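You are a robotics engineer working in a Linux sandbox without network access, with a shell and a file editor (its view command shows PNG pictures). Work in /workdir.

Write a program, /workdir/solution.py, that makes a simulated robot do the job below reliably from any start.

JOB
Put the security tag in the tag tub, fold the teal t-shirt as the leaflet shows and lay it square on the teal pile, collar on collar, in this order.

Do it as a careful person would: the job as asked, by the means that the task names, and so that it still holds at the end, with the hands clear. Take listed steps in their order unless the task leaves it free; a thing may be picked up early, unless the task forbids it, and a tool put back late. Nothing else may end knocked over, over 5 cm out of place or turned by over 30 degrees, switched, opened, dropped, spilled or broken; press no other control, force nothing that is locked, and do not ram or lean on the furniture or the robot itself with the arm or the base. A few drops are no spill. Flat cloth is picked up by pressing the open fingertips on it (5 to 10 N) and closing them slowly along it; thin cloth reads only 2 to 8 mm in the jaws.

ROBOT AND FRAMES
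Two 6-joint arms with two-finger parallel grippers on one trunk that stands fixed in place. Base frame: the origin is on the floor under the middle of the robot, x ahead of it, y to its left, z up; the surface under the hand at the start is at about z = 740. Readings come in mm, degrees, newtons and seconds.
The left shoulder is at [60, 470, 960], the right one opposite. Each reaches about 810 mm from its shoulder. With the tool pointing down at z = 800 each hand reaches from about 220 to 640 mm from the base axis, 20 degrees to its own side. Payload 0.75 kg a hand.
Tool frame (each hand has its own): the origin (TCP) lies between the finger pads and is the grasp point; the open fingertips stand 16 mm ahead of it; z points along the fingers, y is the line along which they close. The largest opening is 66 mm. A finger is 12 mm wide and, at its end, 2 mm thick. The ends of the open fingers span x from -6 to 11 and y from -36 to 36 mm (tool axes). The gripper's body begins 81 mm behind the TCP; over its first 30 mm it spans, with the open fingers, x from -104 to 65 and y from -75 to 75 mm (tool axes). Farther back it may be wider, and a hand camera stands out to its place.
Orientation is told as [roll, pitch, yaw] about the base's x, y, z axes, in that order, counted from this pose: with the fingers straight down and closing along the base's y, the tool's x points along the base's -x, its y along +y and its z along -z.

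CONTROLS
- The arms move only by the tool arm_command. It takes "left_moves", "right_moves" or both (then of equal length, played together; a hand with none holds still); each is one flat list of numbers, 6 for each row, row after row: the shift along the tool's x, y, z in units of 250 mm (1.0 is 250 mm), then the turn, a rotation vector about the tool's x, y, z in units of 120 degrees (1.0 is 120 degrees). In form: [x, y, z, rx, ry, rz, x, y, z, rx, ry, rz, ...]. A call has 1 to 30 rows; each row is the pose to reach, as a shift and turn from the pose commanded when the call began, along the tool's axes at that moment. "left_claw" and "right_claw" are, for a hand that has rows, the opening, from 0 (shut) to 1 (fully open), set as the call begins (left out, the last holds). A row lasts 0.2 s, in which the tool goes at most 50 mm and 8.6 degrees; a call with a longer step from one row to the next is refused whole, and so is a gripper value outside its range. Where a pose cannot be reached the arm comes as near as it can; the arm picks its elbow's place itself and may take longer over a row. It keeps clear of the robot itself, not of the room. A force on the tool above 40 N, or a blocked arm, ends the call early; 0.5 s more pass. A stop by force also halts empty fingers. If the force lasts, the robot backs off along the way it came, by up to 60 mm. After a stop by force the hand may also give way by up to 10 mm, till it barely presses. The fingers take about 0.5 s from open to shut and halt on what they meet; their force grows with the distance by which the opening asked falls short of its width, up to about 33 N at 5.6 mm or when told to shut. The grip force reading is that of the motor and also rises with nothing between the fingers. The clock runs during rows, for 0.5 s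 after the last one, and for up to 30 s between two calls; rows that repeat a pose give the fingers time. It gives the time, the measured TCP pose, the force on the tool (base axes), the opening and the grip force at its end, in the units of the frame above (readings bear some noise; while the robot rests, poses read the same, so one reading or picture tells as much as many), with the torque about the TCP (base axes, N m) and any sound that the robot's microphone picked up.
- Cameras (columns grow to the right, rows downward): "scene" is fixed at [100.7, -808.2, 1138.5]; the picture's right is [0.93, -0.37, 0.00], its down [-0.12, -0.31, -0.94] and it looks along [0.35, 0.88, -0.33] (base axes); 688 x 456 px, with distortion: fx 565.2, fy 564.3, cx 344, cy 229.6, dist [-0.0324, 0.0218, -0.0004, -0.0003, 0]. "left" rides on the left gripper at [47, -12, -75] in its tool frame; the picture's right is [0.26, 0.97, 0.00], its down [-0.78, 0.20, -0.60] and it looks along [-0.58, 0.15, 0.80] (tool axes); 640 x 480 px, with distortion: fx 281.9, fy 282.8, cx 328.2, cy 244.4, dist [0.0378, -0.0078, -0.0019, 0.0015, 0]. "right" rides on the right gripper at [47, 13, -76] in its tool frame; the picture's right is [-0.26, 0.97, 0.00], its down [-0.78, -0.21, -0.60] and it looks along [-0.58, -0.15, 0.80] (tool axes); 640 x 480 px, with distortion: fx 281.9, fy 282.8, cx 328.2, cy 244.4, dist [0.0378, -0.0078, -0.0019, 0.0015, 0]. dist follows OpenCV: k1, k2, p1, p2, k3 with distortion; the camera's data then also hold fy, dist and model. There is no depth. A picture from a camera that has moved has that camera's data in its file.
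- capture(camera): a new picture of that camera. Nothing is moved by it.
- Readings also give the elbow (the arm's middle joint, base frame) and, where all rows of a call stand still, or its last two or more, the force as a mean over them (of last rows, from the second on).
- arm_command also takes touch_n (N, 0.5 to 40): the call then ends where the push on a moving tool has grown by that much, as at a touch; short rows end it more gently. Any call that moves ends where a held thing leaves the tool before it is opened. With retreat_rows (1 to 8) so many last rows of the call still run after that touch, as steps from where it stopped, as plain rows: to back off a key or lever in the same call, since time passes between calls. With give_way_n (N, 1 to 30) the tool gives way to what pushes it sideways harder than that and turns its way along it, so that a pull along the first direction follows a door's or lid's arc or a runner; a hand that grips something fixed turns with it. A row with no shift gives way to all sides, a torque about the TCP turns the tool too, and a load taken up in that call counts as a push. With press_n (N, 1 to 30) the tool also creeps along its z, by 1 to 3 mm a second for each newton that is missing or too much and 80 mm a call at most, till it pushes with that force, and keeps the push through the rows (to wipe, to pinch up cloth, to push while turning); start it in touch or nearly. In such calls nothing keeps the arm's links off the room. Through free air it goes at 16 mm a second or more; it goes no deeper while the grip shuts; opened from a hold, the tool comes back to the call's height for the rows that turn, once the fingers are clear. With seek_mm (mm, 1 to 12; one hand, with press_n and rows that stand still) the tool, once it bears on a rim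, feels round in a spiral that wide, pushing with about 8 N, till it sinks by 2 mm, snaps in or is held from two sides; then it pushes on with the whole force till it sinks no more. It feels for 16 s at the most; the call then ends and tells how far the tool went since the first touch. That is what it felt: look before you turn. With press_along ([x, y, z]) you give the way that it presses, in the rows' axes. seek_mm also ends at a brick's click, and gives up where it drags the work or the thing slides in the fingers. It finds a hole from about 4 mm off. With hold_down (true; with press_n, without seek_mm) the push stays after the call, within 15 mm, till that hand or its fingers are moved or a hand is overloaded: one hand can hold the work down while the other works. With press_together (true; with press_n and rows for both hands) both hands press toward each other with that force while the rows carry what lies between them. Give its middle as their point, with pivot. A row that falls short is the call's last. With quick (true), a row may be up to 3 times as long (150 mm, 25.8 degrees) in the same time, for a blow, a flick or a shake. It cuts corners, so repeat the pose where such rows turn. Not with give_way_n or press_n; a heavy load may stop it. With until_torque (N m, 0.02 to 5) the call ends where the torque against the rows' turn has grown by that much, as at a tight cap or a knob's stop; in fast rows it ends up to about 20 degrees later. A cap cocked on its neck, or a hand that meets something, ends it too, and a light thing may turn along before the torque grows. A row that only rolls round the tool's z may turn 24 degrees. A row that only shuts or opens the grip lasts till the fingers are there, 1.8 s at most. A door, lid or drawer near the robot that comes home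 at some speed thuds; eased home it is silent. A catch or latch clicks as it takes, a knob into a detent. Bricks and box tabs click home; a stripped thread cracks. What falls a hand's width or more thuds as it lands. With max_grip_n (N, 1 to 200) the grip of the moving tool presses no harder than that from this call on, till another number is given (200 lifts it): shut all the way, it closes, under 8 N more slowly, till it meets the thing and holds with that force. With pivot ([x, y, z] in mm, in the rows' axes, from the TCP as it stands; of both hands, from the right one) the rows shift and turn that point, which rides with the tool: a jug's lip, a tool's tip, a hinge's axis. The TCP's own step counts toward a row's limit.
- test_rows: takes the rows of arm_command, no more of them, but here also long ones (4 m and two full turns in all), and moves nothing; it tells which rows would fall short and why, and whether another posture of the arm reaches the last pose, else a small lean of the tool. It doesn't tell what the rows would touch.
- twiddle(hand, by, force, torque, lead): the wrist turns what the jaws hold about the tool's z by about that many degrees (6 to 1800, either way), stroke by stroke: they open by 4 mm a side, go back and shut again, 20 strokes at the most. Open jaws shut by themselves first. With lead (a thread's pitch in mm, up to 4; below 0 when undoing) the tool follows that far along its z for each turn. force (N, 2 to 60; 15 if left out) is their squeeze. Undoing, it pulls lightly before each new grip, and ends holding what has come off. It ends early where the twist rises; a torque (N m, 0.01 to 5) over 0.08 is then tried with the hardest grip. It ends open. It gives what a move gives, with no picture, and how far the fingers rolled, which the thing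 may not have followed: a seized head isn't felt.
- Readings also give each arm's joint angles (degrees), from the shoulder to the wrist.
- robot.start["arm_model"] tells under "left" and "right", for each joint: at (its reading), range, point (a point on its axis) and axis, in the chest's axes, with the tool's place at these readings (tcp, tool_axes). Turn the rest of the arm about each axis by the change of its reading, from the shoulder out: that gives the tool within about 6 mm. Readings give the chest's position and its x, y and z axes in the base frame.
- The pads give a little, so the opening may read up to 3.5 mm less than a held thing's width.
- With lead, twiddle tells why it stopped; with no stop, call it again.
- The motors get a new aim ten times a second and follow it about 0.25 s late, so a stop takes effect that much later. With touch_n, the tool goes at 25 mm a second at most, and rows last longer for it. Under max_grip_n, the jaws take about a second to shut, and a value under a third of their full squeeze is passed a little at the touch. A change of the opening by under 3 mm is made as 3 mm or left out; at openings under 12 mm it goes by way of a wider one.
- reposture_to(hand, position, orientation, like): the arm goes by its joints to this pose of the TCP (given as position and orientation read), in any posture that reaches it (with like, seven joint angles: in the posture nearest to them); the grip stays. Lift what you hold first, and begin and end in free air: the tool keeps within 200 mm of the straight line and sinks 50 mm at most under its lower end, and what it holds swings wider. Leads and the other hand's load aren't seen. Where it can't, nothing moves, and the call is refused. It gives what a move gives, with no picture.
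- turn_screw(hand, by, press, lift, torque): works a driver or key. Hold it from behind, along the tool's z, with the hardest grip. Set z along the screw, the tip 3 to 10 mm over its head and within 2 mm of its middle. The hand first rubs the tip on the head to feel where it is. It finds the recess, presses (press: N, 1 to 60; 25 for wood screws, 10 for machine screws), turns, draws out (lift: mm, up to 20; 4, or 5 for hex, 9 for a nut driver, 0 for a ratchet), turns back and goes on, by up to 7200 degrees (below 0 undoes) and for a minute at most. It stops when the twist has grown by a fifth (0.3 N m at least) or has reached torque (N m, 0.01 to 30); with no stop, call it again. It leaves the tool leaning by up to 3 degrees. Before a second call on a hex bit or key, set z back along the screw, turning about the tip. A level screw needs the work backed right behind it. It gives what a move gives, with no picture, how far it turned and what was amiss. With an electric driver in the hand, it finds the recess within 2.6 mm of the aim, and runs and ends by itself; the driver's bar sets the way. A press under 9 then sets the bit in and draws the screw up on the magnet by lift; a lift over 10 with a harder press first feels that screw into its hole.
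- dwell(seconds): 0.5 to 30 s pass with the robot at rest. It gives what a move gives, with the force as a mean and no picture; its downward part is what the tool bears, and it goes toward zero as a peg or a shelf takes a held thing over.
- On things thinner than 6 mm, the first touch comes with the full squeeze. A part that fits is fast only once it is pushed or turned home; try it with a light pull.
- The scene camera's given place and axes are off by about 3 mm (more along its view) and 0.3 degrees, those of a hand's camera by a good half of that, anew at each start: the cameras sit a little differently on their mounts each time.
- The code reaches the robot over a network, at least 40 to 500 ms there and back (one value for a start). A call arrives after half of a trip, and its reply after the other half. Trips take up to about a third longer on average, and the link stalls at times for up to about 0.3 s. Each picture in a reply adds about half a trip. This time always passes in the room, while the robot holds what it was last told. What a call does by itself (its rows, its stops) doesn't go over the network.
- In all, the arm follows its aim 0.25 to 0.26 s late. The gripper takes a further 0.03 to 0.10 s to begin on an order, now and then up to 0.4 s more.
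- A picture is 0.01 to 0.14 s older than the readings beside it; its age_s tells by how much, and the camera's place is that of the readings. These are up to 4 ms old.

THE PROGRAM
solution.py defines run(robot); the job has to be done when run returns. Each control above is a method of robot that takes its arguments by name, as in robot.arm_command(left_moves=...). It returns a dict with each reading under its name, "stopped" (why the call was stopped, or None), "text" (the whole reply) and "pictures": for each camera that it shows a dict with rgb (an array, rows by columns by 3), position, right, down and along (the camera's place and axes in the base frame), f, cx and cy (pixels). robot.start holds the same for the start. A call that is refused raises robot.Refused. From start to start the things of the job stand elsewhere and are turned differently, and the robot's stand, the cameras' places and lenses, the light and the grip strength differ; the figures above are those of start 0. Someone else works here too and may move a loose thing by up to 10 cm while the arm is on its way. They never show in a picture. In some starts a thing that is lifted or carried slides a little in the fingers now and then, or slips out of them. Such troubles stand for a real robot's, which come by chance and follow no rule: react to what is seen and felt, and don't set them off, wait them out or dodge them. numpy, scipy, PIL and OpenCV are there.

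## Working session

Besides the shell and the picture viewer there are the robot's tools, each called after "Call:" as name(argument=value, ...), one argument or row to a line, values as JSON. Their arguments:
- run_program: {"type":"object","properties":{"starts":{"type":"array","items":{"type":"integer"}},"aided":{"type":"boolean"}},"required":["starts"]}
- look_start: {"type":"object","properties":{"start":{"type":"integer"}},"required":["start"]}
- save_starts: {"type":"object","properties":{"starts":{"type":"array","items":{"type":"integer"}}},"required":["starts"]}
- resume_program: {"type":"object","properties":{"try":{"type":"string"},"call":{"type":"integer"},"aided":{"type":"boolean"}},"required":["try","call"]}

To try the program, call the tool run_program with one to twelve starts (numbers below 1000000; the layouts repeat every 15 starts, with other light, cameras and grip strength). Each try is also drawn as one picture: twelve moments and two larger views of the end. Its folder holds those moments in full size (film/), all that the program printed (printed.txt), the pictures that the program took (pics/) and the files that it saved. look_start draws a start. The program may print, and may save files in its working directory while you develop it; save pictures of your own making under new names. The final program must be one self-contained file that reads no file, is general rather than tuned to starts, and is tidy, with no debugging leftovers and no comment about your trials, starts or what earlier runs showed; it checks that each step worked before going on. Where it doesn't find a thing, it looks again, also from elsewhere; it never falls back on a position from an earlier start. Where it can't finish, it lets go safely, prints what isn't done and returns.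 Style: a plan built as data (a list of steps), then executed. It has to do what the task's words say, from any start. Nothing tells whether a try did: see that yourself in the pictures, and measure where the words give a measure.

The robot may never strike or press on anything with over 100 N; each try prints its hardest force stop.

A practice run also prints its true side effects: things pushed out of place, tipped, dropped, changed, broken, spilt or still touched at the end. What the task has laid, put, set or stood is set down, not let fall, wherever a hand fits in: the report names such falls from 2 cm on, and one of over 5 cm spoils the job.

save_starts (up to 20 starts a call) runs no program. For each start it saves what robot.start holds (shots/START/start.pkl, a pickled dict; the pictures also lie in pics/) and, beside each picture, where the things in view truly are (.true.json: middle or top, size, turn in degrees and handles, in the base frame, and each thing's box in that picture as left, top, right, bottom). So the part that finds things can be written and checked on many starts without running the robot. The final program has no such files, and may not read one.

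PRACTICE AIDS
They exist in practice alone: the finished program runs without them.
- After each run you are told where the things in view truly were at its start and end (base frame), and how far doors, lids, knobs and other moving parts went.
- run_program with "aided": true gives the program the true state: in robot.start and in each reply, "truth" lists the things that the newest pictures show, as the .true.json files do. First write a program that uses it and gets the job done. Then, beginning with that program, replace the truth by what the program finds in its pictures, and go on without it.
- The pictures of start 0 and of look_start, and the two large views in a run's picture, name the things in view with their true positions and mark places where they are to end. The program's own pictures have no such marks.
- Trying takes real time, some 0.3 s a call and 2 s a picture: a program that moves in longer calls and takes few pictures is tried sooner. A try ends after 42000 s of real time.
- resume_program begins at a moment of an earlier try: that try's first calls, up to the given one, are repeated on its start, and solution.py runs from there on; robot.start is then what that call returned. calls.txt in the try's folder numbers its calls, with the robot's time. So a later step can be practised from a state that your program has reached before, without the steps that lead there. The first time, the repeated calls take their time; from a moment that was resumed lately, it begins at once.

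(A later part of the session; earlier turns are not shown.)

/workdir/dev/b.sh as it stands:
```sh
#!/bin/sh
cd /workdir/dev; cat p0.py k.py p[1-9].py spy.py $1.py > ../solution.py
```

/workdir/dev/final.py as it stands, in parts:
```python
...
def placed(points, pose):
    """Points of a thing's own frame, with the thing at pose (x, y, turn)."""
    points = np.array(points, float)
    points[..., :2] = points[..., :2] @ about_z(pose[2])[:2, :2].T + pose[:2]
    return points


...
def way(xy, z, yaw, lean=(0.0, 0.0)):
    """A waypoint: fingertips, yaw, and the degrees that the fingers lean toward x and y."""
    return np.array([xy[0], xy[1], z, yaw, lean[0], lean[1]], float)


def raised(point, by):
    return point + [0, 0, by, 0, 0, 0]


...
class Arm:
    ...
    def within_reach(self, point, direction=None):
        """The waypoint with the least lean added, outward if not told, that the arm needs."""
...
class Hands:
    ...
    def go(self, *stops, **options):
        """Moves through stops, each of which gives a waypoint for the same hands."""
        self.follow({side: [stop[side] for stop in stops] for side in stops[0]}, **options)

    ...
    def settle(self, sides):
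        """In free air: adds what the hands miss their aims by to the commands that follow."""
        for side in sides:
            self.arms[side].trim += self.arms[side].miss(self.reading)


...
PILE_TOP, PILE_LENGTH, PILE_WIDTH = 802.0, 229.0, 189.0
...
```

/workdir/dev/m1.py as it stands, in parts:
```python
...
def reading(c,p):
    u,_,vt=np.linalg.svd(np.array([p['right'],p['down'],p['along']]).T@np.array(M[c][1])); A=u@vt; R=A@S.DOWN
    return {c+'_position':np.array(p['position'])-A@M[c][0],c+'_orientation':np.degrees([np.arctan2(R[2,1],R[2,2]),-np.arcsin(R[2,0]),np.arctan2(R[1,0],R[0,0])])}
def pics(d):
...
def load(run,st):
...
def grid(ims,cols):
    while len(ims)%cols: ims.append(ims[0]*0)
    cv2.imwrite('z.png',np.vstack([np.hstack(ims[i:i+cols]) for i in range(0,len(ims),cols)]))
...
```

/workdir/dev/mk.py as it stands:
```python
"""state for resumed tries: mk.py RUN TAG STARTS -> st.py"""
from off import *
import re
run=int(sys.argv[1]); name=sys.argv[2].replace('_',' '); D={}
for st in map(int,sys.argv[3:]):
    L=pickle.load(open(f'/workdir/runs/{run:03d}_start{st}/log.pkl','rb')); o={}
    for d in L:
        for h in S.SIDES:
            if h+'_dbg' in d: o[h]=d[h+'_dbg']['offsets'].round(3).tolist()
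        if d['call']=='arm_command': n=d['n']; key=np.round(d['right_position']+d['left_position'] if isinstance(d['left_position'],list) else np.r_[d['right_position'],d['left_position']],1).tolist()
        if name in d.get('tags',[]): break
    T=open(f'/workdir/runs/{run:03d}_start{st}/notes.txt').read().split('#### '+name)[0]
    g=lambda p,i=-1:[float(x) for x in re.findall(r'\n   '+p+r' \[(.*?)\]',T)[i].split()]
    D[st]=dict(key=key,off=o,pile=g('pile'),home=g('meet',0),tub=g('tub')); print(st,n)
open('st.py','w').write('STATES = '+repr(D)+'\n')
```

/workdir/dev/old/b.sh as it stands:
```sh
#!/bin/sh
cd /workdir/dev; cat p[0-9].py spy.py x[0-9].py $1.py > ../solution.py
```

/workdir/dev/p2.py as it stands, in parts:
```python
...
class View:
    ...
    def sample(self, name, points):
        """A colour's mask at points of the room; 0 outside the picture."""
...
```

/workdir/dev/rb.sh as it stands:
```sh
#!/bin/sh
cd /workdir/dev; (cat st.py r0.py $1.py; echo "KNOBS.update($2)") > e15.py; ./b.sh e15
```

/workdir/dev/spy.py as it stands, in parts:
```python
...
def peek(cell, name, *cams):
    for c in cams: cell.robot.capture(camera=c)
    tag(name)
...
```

View /workdir/dev/z.png

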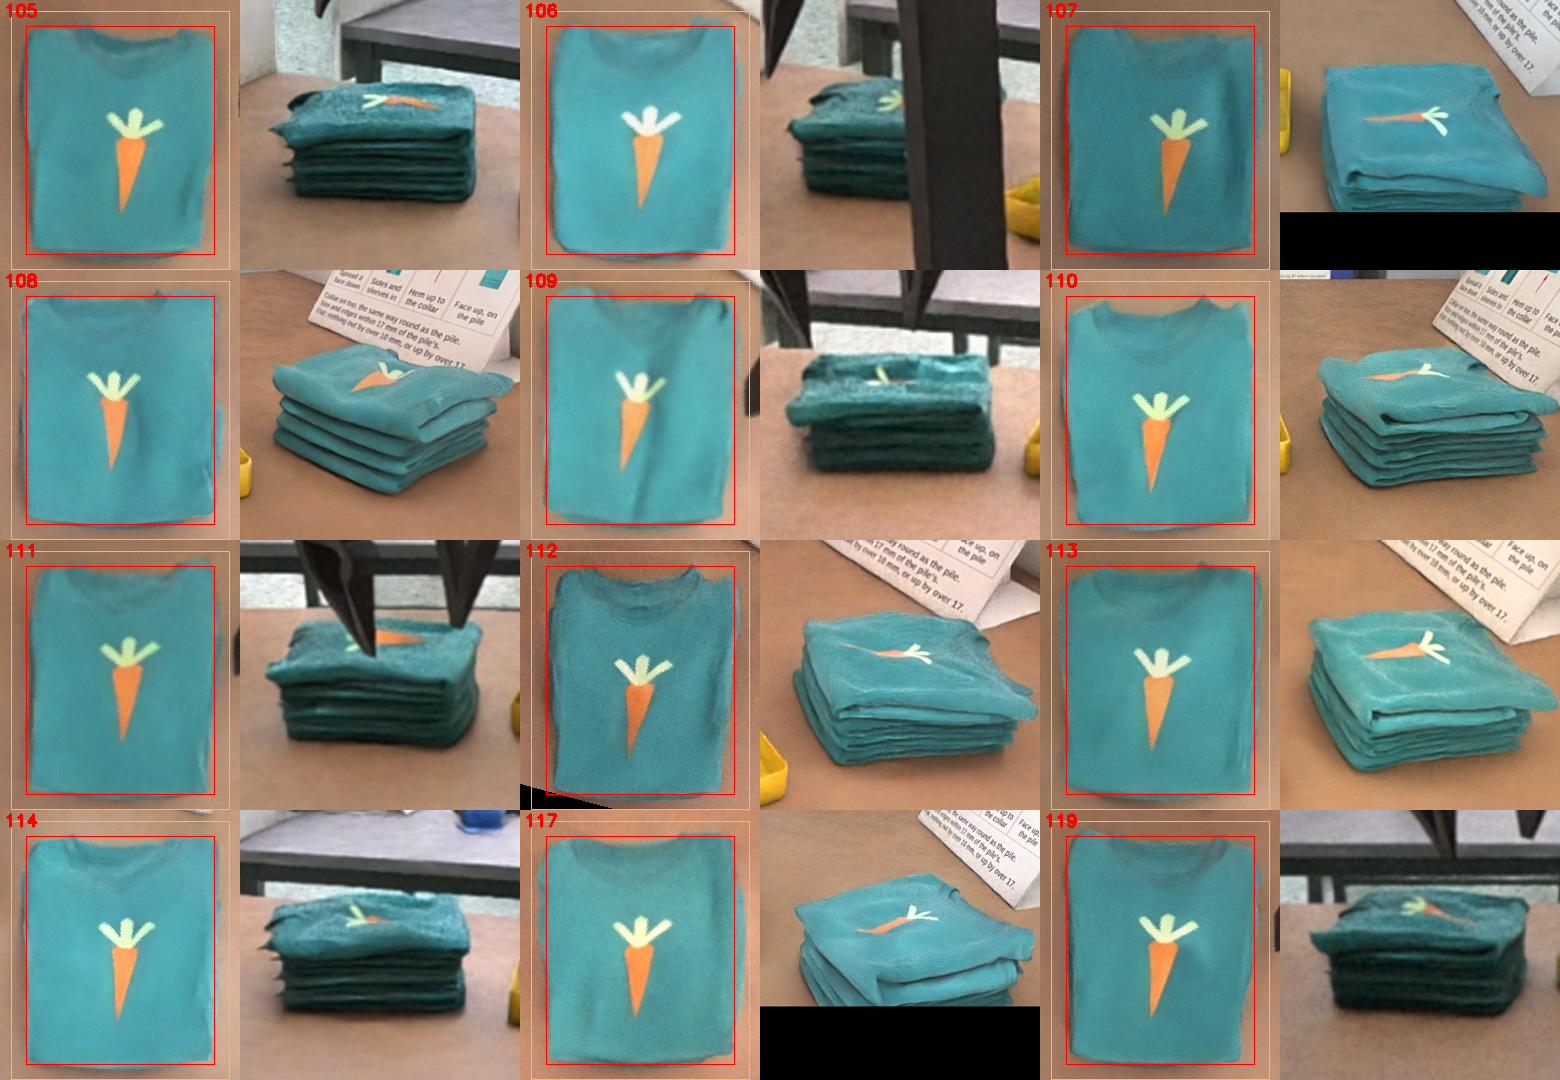

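```bash
cd /workdir/dev && cp final.py final_040.py && ./b.sh e14 && python3 s16.py ov_end 4 29:15 29:16 29:17 29:18 29:19 29:20 | cut -c1-110; python3 mk.py 38 ov_laid 46 54; cat > r13.py <<'E'
def trial(cell):
    hands, pose = cell.hands, cell.pile.pose
    peek(cell, 'a', 'scene')
    for u, v in ((30, -25), (0, -25), (-30, -25), (15, 0)):
        p = cell.arms['right'].within_reach(way(placed((u, v), pose), PILE_TOP + 12, pose[2]))
        hands.go({'right': raised(p, 60)}, opening=24); hands.settle(['right'])
        hands.go({'right': p}, step=12); hands.go({'right': raised(p, 60)})
        peek(cell, 'a', 'scene')
E
./rb.sh r13 ""
```

```text
15 ov end [-101  -89] [112 -88] [ 88 106] [-106   86] neck [115.  -6.] W 195 top 40.0 pile [ 601 -314   24] lo
16 ov end [-104  -91] [105 -94] [ 98 101] [-106   89] neck [112.   1.] W 195 top 36.0 pile [ 572 -371   11] lo
17 ov end [-108  -86] [104 -93] [103 105] [-108   90] neck [114. -11.] W 198 top 32.0 pile [ 513 -421    0] lo
18 ov end [-102  -90] [105 -91] [98 95] [-102   89] neck [111.  -2.] W 186 top 34.0 pile [ 505 -335   19] low 
19 ov end [-104  -75] [116 -84] [105  92] [-102   81] neck [115.   2.] W 176 top 36.0 pile [ 564 -359   14] lo
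20 ov end [-94 -92] [119 -94] [104 105] [-105   94] neck [118.  15.] W 199 top 34.0 pile [ 449 -403   10] low 
46 137
54 145
```

Call:
resume_program(
  try="038_start46",
  call=137,
  aided=true,
)

```text
start 46: the program ran to its end; ended at 273 s after 17 calls; force stops 0; side effects: wj pile was pushed out of place; picture: runs/041_start46/film.png
truly, at the start (base frame, mm): security tag middle [270.0, 297.0, 751.0], turned 86.0 degrees; tag tub top [343.0, -331.0, 744.0], turned -99.0 degrees; teal t-shirt middle [430.0, 76.0, 744.0], its own corners (two of the hem, then the upper outer ends) [[225.0, 241.0, 746.0], [522.0, 95.0, 747.0], [544.0, -182.0, 743.0], [474.0, 316.0, 741.0]], the middle of its top edge [596.0, 79.0, 742.0], 75% lying open; tag tub middle [343.0, -331.0, 760.0], turned -99.0 degrees
truly, at the end (base frame, mm): security tag middle [345.0, -328.0, 755.0], turned -145.0 degrees; tag tub top [343.0, -331.0, 744.0], turned -99.0 degrees; teal t-shirt middle [455.0, -96.0, 815.0], its own corners (two of the hem, then the upper outer ends) [[500.0, -27.0, 811.0], [531.0, -80.0, 812.0], [531.0, -109.0, 819.0], [497.0, -102.0, 827.0]], the middle of its top edge [542.0, -17.0, 803.0], 29% lying open; folded teal t-shirt middle [457.0, -95.0, 792.0], turned -52.0 degrees; folded teal t-shirt middle [457.0, -94.0, 771.0], turned -50.0 degrees; folded teal t-shirt middle [455.0, -100.0, 750.0], turned -52.0 degrees; tag tub middle [343.0, -331.0, 760.0], turned -99.0 degrees; folding leaflet middle [762.0, -3.0, 873.0], turned -89.0 degrees
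```

```bash
cd /workdir/dev && cp final_040.py ../solution.py; cut -c1-200 ../runs/041_start46/notes.txt | grep -v "####\|capture" | sed 's/SHIRT.*neck/neck/'
```

```text
STATE 46
    neck [541.0, -17.0, 803.0] top 838.0 open 0.29
  2 t=257.9 w=3 r n=7 at=[492.4 -90.4 870.6  39.1  -0.3   0. ] miss=[-0.2 -4.6  3.4] F=[-18.4 -14.5  -1.9] g=24.1 gf=0.1 
  3 t=259.9 w=9 r n=7 at=[493.5 -94.1 816.8  38.9   0.3  -0.1] miss=[-1.2 -0.9 -2.9] F=[2.8 2.8 4.7] g=24.1 gf=0.0 
  4 t=260.9 w=17 r n=2 at=[492.9 -96.6 868.6  38.8  -0.3  -0.5] miss=[-0.7  1.5  5.4] F=[-1.3 -0.2 -4.4] g=24.1 gf=0.0 
    neck [542.0, -17.0, 803.0] top 838.0 open 0.29
  6 t=261.8 w=21 r n=1 at=[ 472.1 -115.2  869.6   38.6   -0.1   -0.5] miss=[-3.4  1.4  4.3] F=[15.  13.1 -0.5] g=24.1 gf=0.1 
  7 t=264.0 w=26 r n=8 at=[ 469.1 -114.3  820.6   38.3    0.4    0.4] miss=[-0.3  0.8 -6.6] F=[2.1 2.2 4.2] g=24.1 gf=0.0 
  8 t=265.0 w=34 r n=2 at=[ 467.6 -115.9  872.4   38.3   -0.    -0.1] miss=[1.2 2.2 1.6] F=[-0.2 -0.1 -6.2] g=24.1 gf=0.0 
    neck [542.0, -17.0, 803.0] top 838.0 open 0.29
 10 t=266.0 w=36 r n=1 at=[ 444.9 -132.5  875.1   38.5    0.1   -0.2] miss=[ 0.3  0.1 -1.1] F=[13.3 10.6 -1.4] g=24.1 gf=0.0 
 11 t=267.9 w=40 r n=7 at=[ 444.4 -131.5  819.2   38.2    0.3    0.5] miss=[ 1.  -0.7 -5.1] F=[2.7 2.  3.5] g=24.1 gf=0.1 
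 12 t=269.0 w=48 r n=2 at=[ 442.3 -133.1  874.6   38.2   -0.1    0.2] miss=[ 2.9  0.8 -0.5] F=[-0.6 -1.4 -5.6] g=24.1 gf=0.1 
    neck [542.0, -17.0, 803.0] top 838.0 open 0.29
 14 t=270.1 w=50 r n=2 at=[460.7 -84.4 880.2  38.8   0.1   0.2] miss=[ 4.2 -0.3 -6.1] F=[-14.4 -13.8  -2.4] g=24.1 gf=0.1 
 15 t=272.1 w=56 r n=7 at=[465.5 -81.8 812.9  38.3   0.3  -0. ] miss=[-0.5 -3.   1. ] F=[1.  0.5 4.1] g=24.1 gf=0.0 
 16 t=273.2 w=66 r n=2 at=[463.4 -83.1 865.6  38.3  -0.5  -0.6] miss=[ 1.3 -1.9  8.4] F=[ 3.3  3.6 -4.7] g=24.1 gf=0.1 
    neck [542.0, -17.0, 803.0] top 838.0 open 0.29
```

```bash
cd /workdir && cmp solution.py runs/040_start105/solution.py && echo same; grep -n "open(\|truth\|pickle\|print(\|trial\|start [0-9]" solution.py; awk 'length>120' solution.py; grep -n "#" solution.py | grep -v -- "-----" | cut -c1-170; sed -n '/^def spread/,/^def pull_straight/p' solution.py | tail -12
```

```text
same
461:def footprint(points, margin=0.0, corner=MAP_CORNER, size=MAP.shape[:2], solid=False):
481:        inner, near, outer = (footprint(placed(points, [0, 0, turn]), margin, -half * CELL, (2 * half + 1,) * 2, solid)
508:    return max((sightings([view], [colour], points[0, 2]) * footprint(points)).sum() for view in views) * CELL ** 2
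522:            teal *= 1 - footprint((shadow - FINE_MAP[0, 0]) * 2, 24, 0, FINE_MAP.shape[:2], True)
619:        return 1 - footprint(self.pile.points(), 40, solid=True)
639:    cell.pile = find(views, "teal", PILE, 780, range(-45, 46, 6), 1 - footprint(cell.shirt.points(), 20))
650:    where = where * tabletop * (1 - footprint(cell.pile.points(), solid=True))
694:    tag = find_tag(cell, views, footprint([pose, pose], 150))
1043:    mask = footprint([cell.pile.pose, cell.pile.pose if cell.home is None else cell.home], 260)
1045:        mask *= 1 - footprint(cell.folded.outline, 12)
1076:    free = sightings(cell.overview + cell.views, ["table"], TABLE) + footprint(cell.pile.points(), 30, solid=True)
1077:    room = clearance(closed(free, 5) > footprint(cell.tub.points(), solid=True))
1282:        print(f"{name}: {trouble}")
1305:    print("Not done: " + "; ".join(step.name for step in undone) + "." if undone else "Done.")
73:JOINT_FRICTION = np.array([0.2, 0.5, 0.5, 0.1, 0.15, 0.27])  # degrees that each joint trails by
95:        self.offsets = np.zeros(6)  # true joint angles less those read
96:        self.play = np.zeros(6)  # from -1 to 1: the way that each joint last moved
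97:        self.trim = np.zeros(6)  # shift and turn added to every command
295:        masks["white"] &= cv2.dilate(masks["teal"].astype(np.uint8), np.ones((5, 5))) == 0  # blurred edges of cloth
560:# The shirt's own frame: x toward the collar, the origin midway between the tips of the sleeves.
561:# It comes face up, with the hem thrown slantwise over the chest.
567:HEM_CORNER, SHOULDER = (-248, 213), (83, 115)  # where it is first picked up
568:# Face down: the side that lies open, and the whole outline with the other side folded in.
592:        self.overview = self.take_in(robot.start)  # the views of the whole table
593:        self.views = []  # the views that the next step goes by
595:        self.bare_spots = []  # where the tag was sought in vain
596:        self.home = None  # where the pile belongs, once it has been moved
597:        self.laid = False  # whether the shirt has been put on the pile
598:        self.retries = 0  # of the step in hand
649:    tabletop = closed(sightings(cell.overview, ["table", "teal"], TABLE), 19)  # the floor is as pale as the tag
745:    goal[:3] += goal[4] * np.array([0.25, 0, -0.4])  # leaning fingers need more room at the far rim
840:IN_FRONT = np.array([385.0, -45.0, -47.0])  # where both hands reach a shoulder and a corner of the hem
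841:SPREAD = np.array([342.0, -10.0, -91.5])  # where the shirt comes to lie face down
842:COLLAR_X = 328.0  # where its collar then lies best for folding
941:    pose = pose + np.r_[20 * heading(pose[2] + 85), 0]  # closing fingers draw the whole shirt toward them
987:    # The strip is drawn along till the right hand can reach over its hem.
1023:# The folded shirt keeps its shape only when both hands carry it, and the left one does not reach the pile.
1024:# So the pile is slid toward the middle of the table to take the shirt, and then back to its place.
1026:ASIDE = np.array([432.0, 168.0, 27.0])  # where the folded shirt waits beside the pile
1027:CREEP = 0.4  # the share of the fingers' way along its side that a pushed pile follows
1061:    spots = {"left": (42, np.clip(cell.folded.pose[0] - 270, 30, 56)), "right": (-84, -56)}  # clear of the trunk
1098:    # A pile turns about a point that is the nearer, the farther off its middle it is pushed.
1238:# check looks whether act has worked; again looks whether it can be tried once more.
1254:# This is done also when the plan breaks off.
    hands.stay(SIDES, 5)
    hands.go(stop(622, hang + 8), stop(594, hang - 15), stop(550, hang - 86), stop(485, hang - 116),
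             stop(392, 890, 36), stop(358, 880, 37), step=25, eased=True)
    middle = pull_straight(cell)
    hands.go(*[{"right": way((middle["right"] + right, y), z, 20),
                "left": way((middle["left"] + left, y + apart - 1), z - share * lower, -88)}
               for right, left, z, share in ((-62, -72, 800, 1), (-70, -74, 774, 0.5), (-61, -60, 760, 0))],
             step=15)
    stroke_out(cell, {"left": (10, TABLE + 14), "right": (-70, TABLE + 19)}, 44)


def pull_straight(cell):
```

Call:
run_program(
  starts=[205,206,208,210,211,212,214,216,217,219,221,223],
)

```text
start 205: the program ran to its end; ended at 290 s after 154 calls; force stops 0; side effects: none; picture: runs/042_start205/film.png
truly, at the start (base frame, mm): security tag middle [419.0, 320.0, 751.0], turned -7.0 degrees; tag tub top [305.0, -334.0, 744.0], turned -117.0 degrees; teal t-shirt middle [434.0, -29.0, 744.0], its own corners (two of the hem, then the upper outer ends) [[224.0, 129.0, 746.0], [526.0, -6.0, 747.0], [557.0, -283.0, 743.0], [470.0, 212.0, 741.0]], the middle of its top edge [600.0, -20.0, 742.0], 75% lying open; tag tub middle [305.0, -334.0, 760.0], turned -117.0 degrees; folding leaflet middle [748.0, -9.0, 873.0], turned -91.0 degrees
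truly, at the end (base frame, mm): security tag middle [300.0, -334.0, 755.0], turned 18.0 degrees; tag tub top [305.0, -334.0, 744.0], turned -117.0 degrees; teal t-shirt middle [526.0, -466.0, 816.0], its own corners (two of the hem, then the upper outer ends) [[599.0, -465.0, 817.0], [597.0, -506.0, 808.0], [572.0, -538.0, 813.0], [554.0, -451.0, 811.0]], the middle of its top edge [636.0, -480.0, 804.0], 29% lying open; folded teal t-shirt middle [527.0, -465.0, 792.0], turned -99.0 degrees; folded teal t-shirt middle [532.0, -469.0, 771.0], turned -98.0 degrees; folded teal t-shirt middle [528.0, -470.0, 750.0], turned -99.0 degrees
Done.

start 206: the program ran to its end; ended at 348 s after 166 calls; force stops 0; side effects: none; picture: runs/042_start206/film.png
truly, at the start (base frame, mm): security tag middle [233.0, 430.0, 751.0], turned 63.0 degrees; tag tub top [236.0, -293.0, 744.0], turned -90.0 degrees; teal t-shirt middle [433.0, 118.0, 744.0], its own corners (two of the hem, then the upper outer ends) [[203.0, 247.0, 744.0], [521.0, 151.0, 747.0], [585.0, -119.0, 743.0], [439.0, 362.0, 741.0]], the middle of its top edge [596.0, 147.0, 742.0], 75% lying open; folded teal t-shirt middle [433.0, -312.0, 792.0], turned -90.0 degrees; folded teal t-shirt middle [441.0, -307.0, 771.0], turned -89.0 degrees; tag tub middle [236.0, -293.0, 760.0], turned -90.0 degrees; folded teal t-shirt middle [433.0, -315.0, 750.0], turned -92.0 degrees; folding leaflet middle [724.0, -41.0, 873.0], turned -95.0 degrees
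truly, at the end (base frame, mm): security tag middle [239.0, -288.0, 755.0], turned -129.0 degrees; tag tub top [236.0, -293.0, 744.0], turned -90.0 degrees; teal t-shirt middle [431.0, -319.0, 815.0], its own corners (two of the hem, then the upper outer ends) [[510.0, -287.0, 809.0], [498.0, -359.0, 809.0], [488.0, -386.0, 816.0], [473.0, -353.0, 828.0]], the middle of its top edge [551.0, -325.0, 802.0], 29% lying open; folded teal t-shirt middle [436.0, -316.0, 792.0], turned -93.0 degrees; folded teal t-shirt middle [441.0, -314.0, 771.0], turned -91.0 degrees; folded teal t-shirt middle [436.0, -316.0, 750.0], turned -93.0 degrees; tag tub middle [236.0, -293.0, 760.0], turned -90.0 degrees
Done.

start 208: the program ran to its end; ended at 289 s after 161 calls; force stops 0; side effects: none; picture: runs/042_start208/film.png
truly, at the start (base frame, mm): security tag middle [369.0, 287.0, 751.0], turned -70.0 degrees; teal t-shirt middle [419.0, 25.0, 744.0], its own corners (two of the hem, then the upper outer ends) [[209.0, 185.0, 746.0], [510.0, 47.0, 747.0], [539.0, -230.0, 743.0], [457.0, 266.0, 741.0]], the middle of its top edge [584.0, 33.0, 742.0], 76% lying open; folded teal t-shirt middle [460.0, -386.0, 792.0], turned -95.0 degrees; folded teal t-shirt middle [465.0, -384.0, 771.0], turned -94.0 degrees; folded teal t-shirt middle [459.0, -392.0, 750.0], turned -97.0 degrees; tag tub middle [227.0, -449.0, 760.0], turned -94.0 degrees
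truly, at the end (base frame, mm): teal t-shirt middle [452.0, -395.0, 815.0], its own corners (two of the hem, then the upper outer ends) [[519.0, -393.0, 813.0], [512.0, -459.0, 818.0], [473.0, -456.0, 811.0], [498.0, -413.0, 830.0]], the middle of its top edge [566.0, -413.0, 802.0], 30% lying open; folded teal t-shirt middle [452.0, -390.0, 792.0], turned -98.0 degrees; folded teal t-shirt middle [457.0, -395.0, 771.0], turned -97.0 degrees; folded teal t-shirt middle [457.0, -396.0, 750.0], turned -98.0 degrees; tag tub middle [227.0, -449.0, 760.0], turned -94.0 degrees
Done.

start 210: the program ran to its end; ended at 295 s after 162 calls; force stops 0; side effects: none; picture: runs/042_start210/film.png
truly, at the start (base frame, mm): security tag middle [411.0, 321.0, 751.0], turned -129.0 degrees; tag tub top [371.0, -288.0, 744.0], turned -61.0 degrees; teal t-shirt middle [501.0, 142.0, 744.0], its own corners (two of the hem, then the upper outer ends) [[294.0, 305.0, 745.0], [593.0, 162.0, 747.0], [618.0, -115.0, 743.0], [543.0, 382.0, 741.0]], the middle of its top edge [666.0, 147.0, 742.0], 75% lying open; tag tub middle [371.0, -288.0, 760.0], turned -61.0 degrees
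truly, at the end (base frame, mm): security tag middle [373.0, -288.0, 755.0], turned 164.0 degrees; tag tub top [371.0, -288.0, 744.0], turned -61.0 degrees; teal t-shirt middle [603.0, -317.0, 816.0], its own corners (two of the hem, then the upper outer ends) [[644.0, -262.0, 812.0], [673.0, -301.0, 813.0], [700.0, -372.0, 806.0], [634.0, -322.0, 829.0]], the middle of its top edge [704.0, -258.0, 804.0], 29% lying open; tag tub middle [371.0, -288.0, 760.0], turned -61.0 degrees; folded teal t-shirt middle [608.0, -313.0, 792.0], turned -65.0 degrees; folded teal t-shirt middle [611.0, -315.0, 771.0], turned -63.0 degrees; folded teal t-shirt middle [608.0, -317.0, 750.0], turned -65.0 degrees
Done.

start 211: the program ran to its end; ended at 281 s after 161 calls; force stops 0; side effects: none; picture: runs/042_start211/film.png
truly, at the start (base frame, mm): security tag middle [270.0, 297.0, 751.0], turned 86.0 degrees; tag tub top [343.0, -331.0, 744.0], turned -99.0 degrees; teal t-shirt middle [430.0, 76.0, 744.0], its own corners (two of the hem, then the upper outer ends) [[225.0, 241.0, 746.0], [522.0, 95.0, 747.0], [544.0, -182.0, 743.0], [474.0, 316.0, 741.0]], the middle of its top edge [596.0, 79.0, 742.0], 75% lying open; tag tub middle [343.0, -331.0, 760.0], turned -99.0 degrees; folded teal t-shirt middle [566.0, -370.0, 792.0], turned -75.0 degrees; folded teal t-shirt middle [571.0, -362.0, 771.0], turned -74.0 degrees; folded teal t-shirt middle [568.0, -367.0, 750.0], turned -76.0 degrees
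truly, at the end (base frame, mm): security tag middle [344.0, -330.0, 755.0], turned -143.0 degrees; tag tub top [343.0, -331.0, 744.0], turned -99.0 degrees; teal t-shirt middle [562.0, -377.0, 815.0], its own corners (two of the hem, then the upper outer ends) [[625.0, -327.0, 816.0], [652.0, -390.0, 813.0], [624.0, -428.0, 817.0], [607.0, -381.0, 832.0]], the middle of its top edge [668.0, -356.0, 805.0], 28% lying open; folded teal t-shirt middle [564.0, -374.0, 792.0], turned -77.0 degrees; folded teal t-shirt middle [569.0, -366.0, 771.0], turned -75.0 degrees; tag tub middle [343.0, -331.0, 760.0], turned -99.0 degrees; folded teal t-shirt middle [566.0, -367.0, 750.0], turned -77.0 degrees
Done.

start 212: the program ran to its end; ended at 302 s after 161 calls; force stops 0; side effects: none; picture: runs/042_start212/film.png
truly, at the start (base frame, mm): security tag middle [474.0, 412.0, 751.0], turned 11.0 degrees; tag tub top [327.0, -330.0, 744.0], turned -95.0 degrees; teal t-shirt middle [499.0, 60.0, 744.0], its own corners (two of the hem, then the upper outer ends) [[305.0, 239.0, 746.0], [592.0, 73.0, 747.0], [595.0, -205.0, 742.0], [559.0, 296.0, 741.0]], the middle of its top edge [664.0, 52.0, 742.0], 75% lying open; tag tub middle [327.0, -330.0, 760.0], turned -95.0 degrees; folded teal t-shirt middle [515.0, -421.0, 792.0], turned -88.0 degrees; folded teal t-shirt middle [522.0, -413.0, 771.0], turned -87.0 degrees
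truly, at the end (base frame, mm): security tag middle [320.0, -329.0, 755.0], turned 43.0 degrees; tag tub top [327.0, -330.0, 744.0], turned -95.0 degrees; teal t-shirt middle [514.0, -424.0, 816.0], its own corners (two of the hem, then the upper outer ends) [[613.0, -423.0, 808.0], [578.0, -457.0, 810.0], [560.0, -495.0, 816.0], [557.0, -443.0, 834.0]], the middle of its top edge [610.0, -397.0, 818.0], 28% lying open; folded teal t-shirt middle [516.0, -422.0, 792.0], turned -91.0 degrees; folded teal t-shirt middle [523.0, -418.0, 771.0], turned -89.0 degrees; folded teal t-shirt middle [518.0, -420.0, 750.0], turned -91.0 degrees; tag tub middle [327.0, -330.0, 760.0], turned -95.0 degrees
Done.

start 214: the program ran to its end; ended at 297 s after 154 calls; force stops 0; side effects: none; picture: runs/042_start214/film.png
truly, at the start (base frame, mm): security tag middle [334.0, 396.0, 751.0], turned -28.0 degrees; tag tub top [350.0, -366.0, 744.0], turned -91.0 degrees; teal t-shirt middle [464.0, 99.0, 744.0], its own corners (two of the hem, then the upper outer ends) [[240.0, 238.0, 746.0], [554.0, 129.0, 747.0], [609.0, -143.0, 743.0], [479.0, 343.0, 741.0]], the middle of its top edge [628.0, 122.0, 742.0], 75% lying open; tag tub middle [350.0, -366.0, 760.0], turned -91.0 degrees; folded teal t-shirt middle [555.0, -357.0, 792.0], turned -73.0 degrees; folded teal t-shirt middle [560.0, -351.0, 771.0], turned -72.0 degrees; folded teal t-shirt middle [556.0, -356.0, 750.0], turned -74.0 degrees
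truly, at the end (base frame, mm): security tag middle [346.0, -367.0, 755.0], turned 45.0 degrees; tag tub top [350.0, -366.0, 744.0], turned -91.0 degrees; teal t-shirt middle [563.0, -353.0, 817.0], its own corners (two of the hem, then the upper outer ends) [[622.0, -306.0, 811.0], [646.0, -374.0, 809.0], [634.0, -422.0, 814.0], [597.0, -380.0, 829.0]], the middle of its top edge [670.0, -312.0, 804.0], 28% lying open; tag tub middle [350.0, -366.0, 760.0], turned -91.0 degrees; folded teal t-shirt middle [566.0, -349.0, 792.0], turned -76.0 degrees; folded teal t-shirt middle [570.0, -343.0, 771.0], turned -74.0 degrees; folded teal t-shirt middle [566.0, -344.0, 750.0], turned -75.0 degrees
Done.

start 216: the program ran to its end; ended at 284 s after 160 calls; force stops 0; side effects: none; picture: runs/042_start216/film.png
truly, at the start (base frame, mm): security tag middle [329.0, 346.0, 751.0], turned -101.0 degrees; tag tub top [282.0, -323.0, 744.0], turned -103.0 degrees; teal t-shirt middle [478.0, 105.0, 744.0], its own corners (two of the hem, then the upper outer ends) [[244.0, 227.0, 746.0], [564.0, 141.0, 747.0], [640.0, -126.0, 743.0], [474.0, 349.0, 741.0]], the middle of its top edge [639.0, 140.0, 742.0], 75% lying open; tag tub middle [282.0, -323.0, 760.0], turned -103.0 degrees; folded teal t-shirt middle [491.0, -322.0, 792.0], turned -93.0 degrees; folded teal t-shirt middle [497.0, -319.0, 771.0], turned -92.0 degrees; folded teal t-shirt middle [491.0, -327.0, 750.0], turned -94.0 degrees
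truly, at the end (base frame, mm): security tag middle [278.0, -324.0, 755.0], turned 32.0 degrees; tag tub top [282.0, -323.0, 744.0], turned -103.0 degrees; teal t-shirt middle [485.0, -325.0, 816.0], its own corners (two of the hem, then the upper outer ends) [[555.0, -307.0, 817.0], [548.0, -371.0, 809.0], [531.0, -402.0, 815.0], [547.0, -342.0, 809.0]], the middle of its top edge [600.0, -338.0, 798.0], 29% lying open; folded teal t-shirt middle [484.0, -323.0, 792.0], turned -96.0 degrees; folded teal t-shirt middle [489.0, -324.0, 771.0], turned -95.0 degrees; folded teal t-shirt middle [486.0, -325.0, 750.0], turned -96.0 degrees; tag tub middle [282.0, -323.0, 760.0], turned -103.0 degrees
Done.

start 217: the program ran to its end; ended at 330 s after 178 calls; force stops 0; side effects: none; picture: runs/042_start217/film.png
truly, at the start (base frame, mm): security tag middle [335.0, 353.0, 751.0], turned 105.0 degrees; tag tub top [326.0, -330.0, 744.0], turned -89.0 degrees; teal t-shirt middle [489.0, 132.0, 744.0], its own corners (two of the hem, then the upper outer ends) [[277.0, 289.0, 746.0], [580.0, 155.0, 747.0], [613.0, -121.0, 742.0], [524.0, 374.0, 741.0]], the middle of its top edge [654.0, 142.0, 742.0], 75% lying open; tag tub middle [326.0, -330.0, 760.0], turned -89.0 degrees; folded teal t-shirt middle [558.0, -319.0, 792.0], turned -107.0 degrees; folded teal t-shirt middle [563.0, -319.0, 771.0], turned -106.0 degrees; folded teal t-shirt middle [556.0, -321.0, 750.0], turned -109.0 degrees
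truly, at the end (base frame, mm): security tag middle [326.0, -336.0, 755.0], turned 139.0 degrees; tag tub top [326.0, -330.0, 744.0], turned -89.0 degrees; teal t-shirt middle [556.0, -323.0, 815.0], its own corners (two of the hem, then the upper outer ends) [[645.0, -323.0, 813.0], [628.0, -393.0, 813.0], [589.0, -394.0, 812.0], [562.0, -359.0, 832.0]], the middle of its top edge [661.0, -355.0, 804.0], 28% lying open; folded teal t-shirt middle [566.0, -325.0, 792.0], turned -105.0 degrees; tag tub middle [326.0, -330.0, 760.0], turned -89.0 degrees; folded teal t-shirt middle [571.0, -330.0, 771.0], turned -104.0 degrees; folded teal t-shirt middle [568.0, -325.0, 750.0], turned -100.0 degrees
put the security tag in the tub: a move ended early: stopped in row 6 (right hand): the held thing left the tool; the commanded pose is now the measured one
put the security tag in the tub: the tag is not in the tub
Done.

start 219: the program ran to its end; ended at 319 s after 163 calls; force stops 0; side effects: none; picture: runs/042_start219/film.png
truly, at the start (base frame, mm): security tag middle [346.0, 301.0, 751.0], turned -79.0 degrees; tag tub top [260.0, -351.0, 744.0], turned -85.0 degrees; teal t-shirt middle [431.0, 35.0, 744.0], its own corners (two of the hem, then the upper outer ends) [[229.0, 204.0, 746.0], [524.0, 52.0, 747.0], [540.0, -226.0, 743.0], [481.0, 274.0, 741.0]], the middle of its top edge [597.0, 34.0, 742.0], 75% lying open; tag tub middle [260.0, -351.0, 760.0], turned -85.0 degrees; folded teal t-shirt middle [468.0, -371.0, 792.0], turned -71.0 degrees; folded teal t-shirt middle [472.0, -365.0, 771.0], turned -70.0 degrees; folded teal t-shirt middle [469.0, -371.0, 750.0], turned -73.0 degrees; folding leaflet middle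 [708.0, 44.0, 873.0], turned -89.0 degrees
truly, at the end (base frame, mm): security tag middle [258.0, -347.0, 755.0], turned -44.0 degrees; tag tub top [260.0, -351.0, 744.0], turned -85.0 degrees; teal t-shirt middle [475.0, -375.0, 815.0], its own corners (two of the hem, then the upper outer ends) [[532.0, -324.0, 814.0], [550.0, -395.0, 809.0], [541.0, -425.0, 814.0], [553.0, -365.0, 815.0]], the middle of its top edge [591.0, -352.0, 801.0], 30% lying open; folded teal t-shirt middle [476.0, -370.0, 792.0], turned -77.0 degrees; folded teal t-shirt middle [480.0, -365.0, 771.0], turned -74.0 degrees; folded teal t-shirt middle [477.0, -365.0, 750.0], turned -75.0 degrees; tag tub middle [260.0, -351.0, 760.0], turned -85.0 degrees; folding leaflet middle [708.0, 44.0, 873.0], turned -89.0 degrees
Done.

start 221: the program ran to its end; ended at 323 s after 167 calls; force stops 0; side effects: none; picture: runs/042_start221/film.png
truly, at the start (base frame, mm): security tag middle [233.0, 430.0, 751.0], turned 63.0 degrees; tag tub top [236.0, -293.0, 744.0], turned -90.0 degrees; teal t-shirt middle [433.0, 118.0, 744.0], its own corners (two of the hem, then the upper outer ends) [[203.0, 247.0, 744.0], [521.0, 151.0, 747.0], [585.0, -119.0, 743.0], [439.0, 362.0, 741.0]], the middle of its top edge [596.0, 147.0, 742.0], 75% lying open; folded teal t-shirt middle [433.0, -312.0, 792.0], turned -90.0 degrees; folded teal t-shirt middle [441.0, -307.0, 771.0], turned -89.0 degrees; tag tub middle [236.0, -293.0, 760.0], turned -90.0 degrees; folded teal t-shirt middle [433.0, -315.0, 750.0], turned -92.0 degrees; folding leaflet middle [724.0, -41.0, 873.0], turned -95.0 degrees
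truly, at the end (base frame, mm): security tag middle [235.0, -286.0, 755.0], turned -134.0 degrees; tag tub top [236.0, -293.0, 744.0], turned -90.0 degrees; teal t-shirt middle [437.0, -315.0, 815.0], its own corners (two of the hem, then the upper outer ends) [[510.0, -301.0, 814.0], [516.0, -373.0, 809.0], [491.0, -349.0, 808.0], [477.0, -353.0, 820.0]], the middle of its top edge [555.0, -308.0, 805.0], 29% lying open; folded teal t-shirt middle [444.0, -318.0, 792.0], turned -93.0 degrees; folded teal t-shirt middle [448.0, -317.0, 771.0], turned -91.0 degrees; folded teal t-shirt middle [444.0, -319.0, 750.0], turned -93.0 degrees; tag tub middle [236.0, -293.0, 760.0], turned -90.0 degrees
Done.

start 223: the program ran to its end; ended at 320 s after 160 calls; force stops 0; side effects: none; picture: runs/042_start223/film.png
truly, at the start (base frame, mm): security tag middle [369.0, 287.0, 751.0], turned -70.0 degrees; teal t-shirt middle [419.0, 25.0, 744.0], its own corners (two of the hem, then the upper outer ends) [[209.0, 185.0, 746.0], [510.0, 47.0, 747.0], [539.0, -230.0, 743.0], [457.0, 266.0, 741.0]], the middle of its top edge [584.0, 33.0, 742.0], 76% lying open; folded teal t-shirt middle [460.0, -386.0, 792.0], turned -95.0 degrees; folded teal t-shirt middle [465.0, -384.0, 771.0], turned -94.0 degrees; folded teal t-shirt middle [459.0, -392.0, 750.0], turned -97.0 degrees; tag tub middle [227.0, -449.0, 760.0], turned -94.0 degrees
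truly, at the end (base frame, mm): teal t-shirt middle [458.0, -387.0, 815.0], its own corners (two of the hem, then the upper outer ends) [[524.0, -373.0, 812.0], [508.0, -464.0, 813.0], [534.0, -469.0, 803.0], [478.0, -413.0, 812.0]], the middle of its top edge [579.0, -385.0, 797.0], 31% lying open; folded teal t-shirt middle [458.0, -385.0, 792.0], turned -98.0 degrees; folded teal t-shirt middle [463.0, -390.0, 771.0], turned -96.0 degrees; folded teal t-shirt middle [461.0, -391.0, 750.0], turned -98.0 degrees; tag tub middle [227.0, -449.0, 760.0], turned -94.0 degrees
pat it square: the shirt juts out 18 mm over the pile
Not done: pat it square.
```

```bash
cd /workdir/dev && python3 m2.py 42 205 206 208 210 211 212 214 216 217 219 221 223
```

```text
205 pats 0 LxW [237. 198.] W back/front [180. 194.] turn 0.0 most out f/b/l/r [4. 4. 7. 2.]
206 pats 1 LxW [235. 192.] W back/front [177. 185.] turn 0.3 most out f/b/l/r [3. 3. 1. 3.]
208 pats 1 LxW [236. 205.] W back/front [183. 198.] turn 0.4 most out f/b/l/r [ 3.  3.  6. 10.]
210 pats 1 LxW [236. 194.] W back/front [183. 188.] turn 0.7 most out f/b/l/r [ 3.  5.  8. -3.]
211 pats 1 LxW [233. 197.] W back/front [179. 196.] turn -1.4 most out f/b/l/r [1. 3. 4. 5.]
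212 pats 1 LxW [233. 209.] W back/front [177. 194.] turn 2.8 most out f/b/l/r [ 1.  3. 12.  8.]
214 pats 0 LxW [239. 198.] W back/front [177. 195.] turn 0.4 most out f/b/l/r [7. 3. 6. 3.]
216 pats 0 LxW [239. 193.] W back/front [171. 190.] turn -2.3 most out f/b/l/r [ 8.  1. -2.  6.]
217 pats 1 LxW [225. 197.] W back/front [169. 193.] turn -3.5 most out f/b/l/r [-8.  5.  2.  6.]
219 pats 1 LxW [239. 199.] W back/front [187. 194.] turn 0.7 most out f/b/l/r [8. 3. 5. 5.]
221 pats 1 LxW [238. 193.] W back/front [177. 192.] turn -0.3 most out f/b/l/r [4. 5. 4. 0.]
223 pats 1 LxW [249. 204.] W back/front [182. 198.] turn 0.6 most out f/b/l/r [19.  2.  7.  9.]
```

View /workdir/dev/z.png

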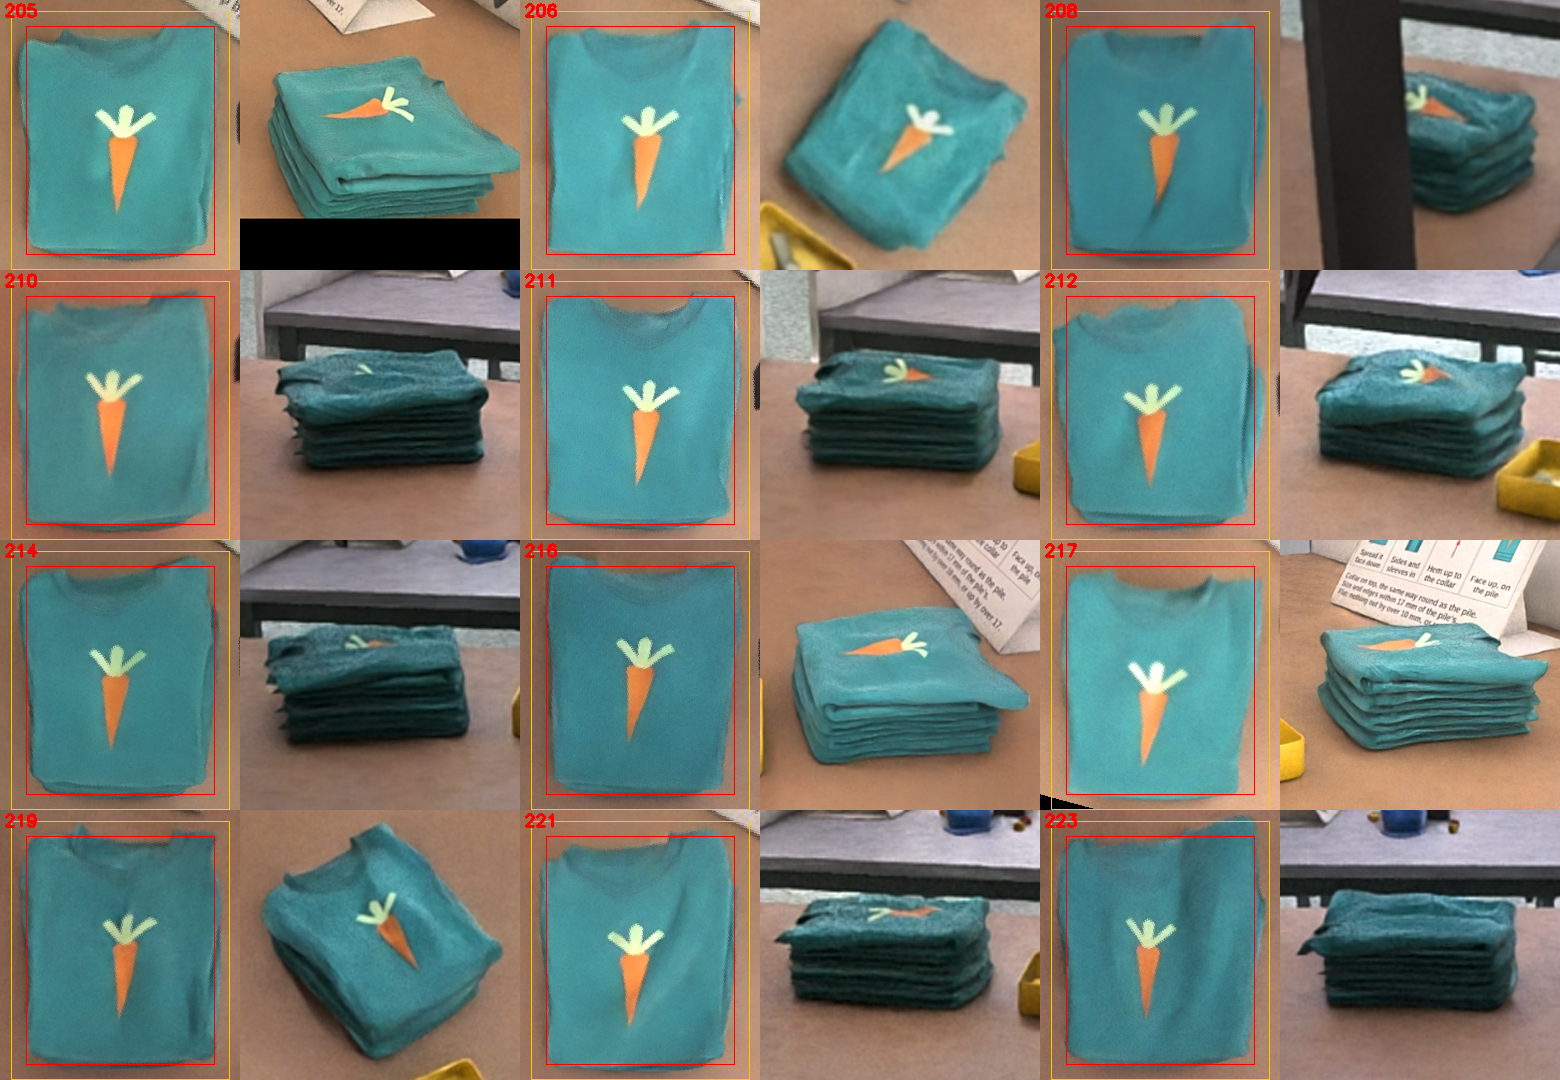

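```bash
cd /workdir/dev && cat > m3.py <<'E'
"""m3.py RUN STARTS : every overhead left+right pair after the spreading"""
from m1 import *
rows=[]
def ortho(v,z=748,x0=160,x1=640,y0=-200,y1=360,s=.55):
    X,Y=np.meshgrid(np.arange(x1,x0,-1/s),np.arange(y1,y0,-1/s),indexing='ij'); return v.sample('rgb',np.dstack([X,Y,np.full_like(X,z)])).astype(np.uint8)
for st in sys.argv[2:]:
    cell,P,view=load(int(sys.argv[1]),st); ims=[]
    for a,b in zip(P[7:],P[8:]):
        if a[1]=='left' and b[1]=='right' and 1150<a[2]['position'][2]<1190 and -215<b[2]['position'][1]:
            out,im=ortho(view(*a)),ortho(view(*b)); dark=(out.max(2)<75)&(im.max(2)>out.max(2)); out[dark]=im[dark]
            out=np.ascontiguousarray(out); cv2.putText(out,f'{st} {a[0]}',(4,16),0,0.55,(0,0,255),2); ims.append(out)
    rows+=ims[-5:]
grid(rows,5)
E
python3 m3.py 42 212 223 219 210
```

```text
(no output)
```

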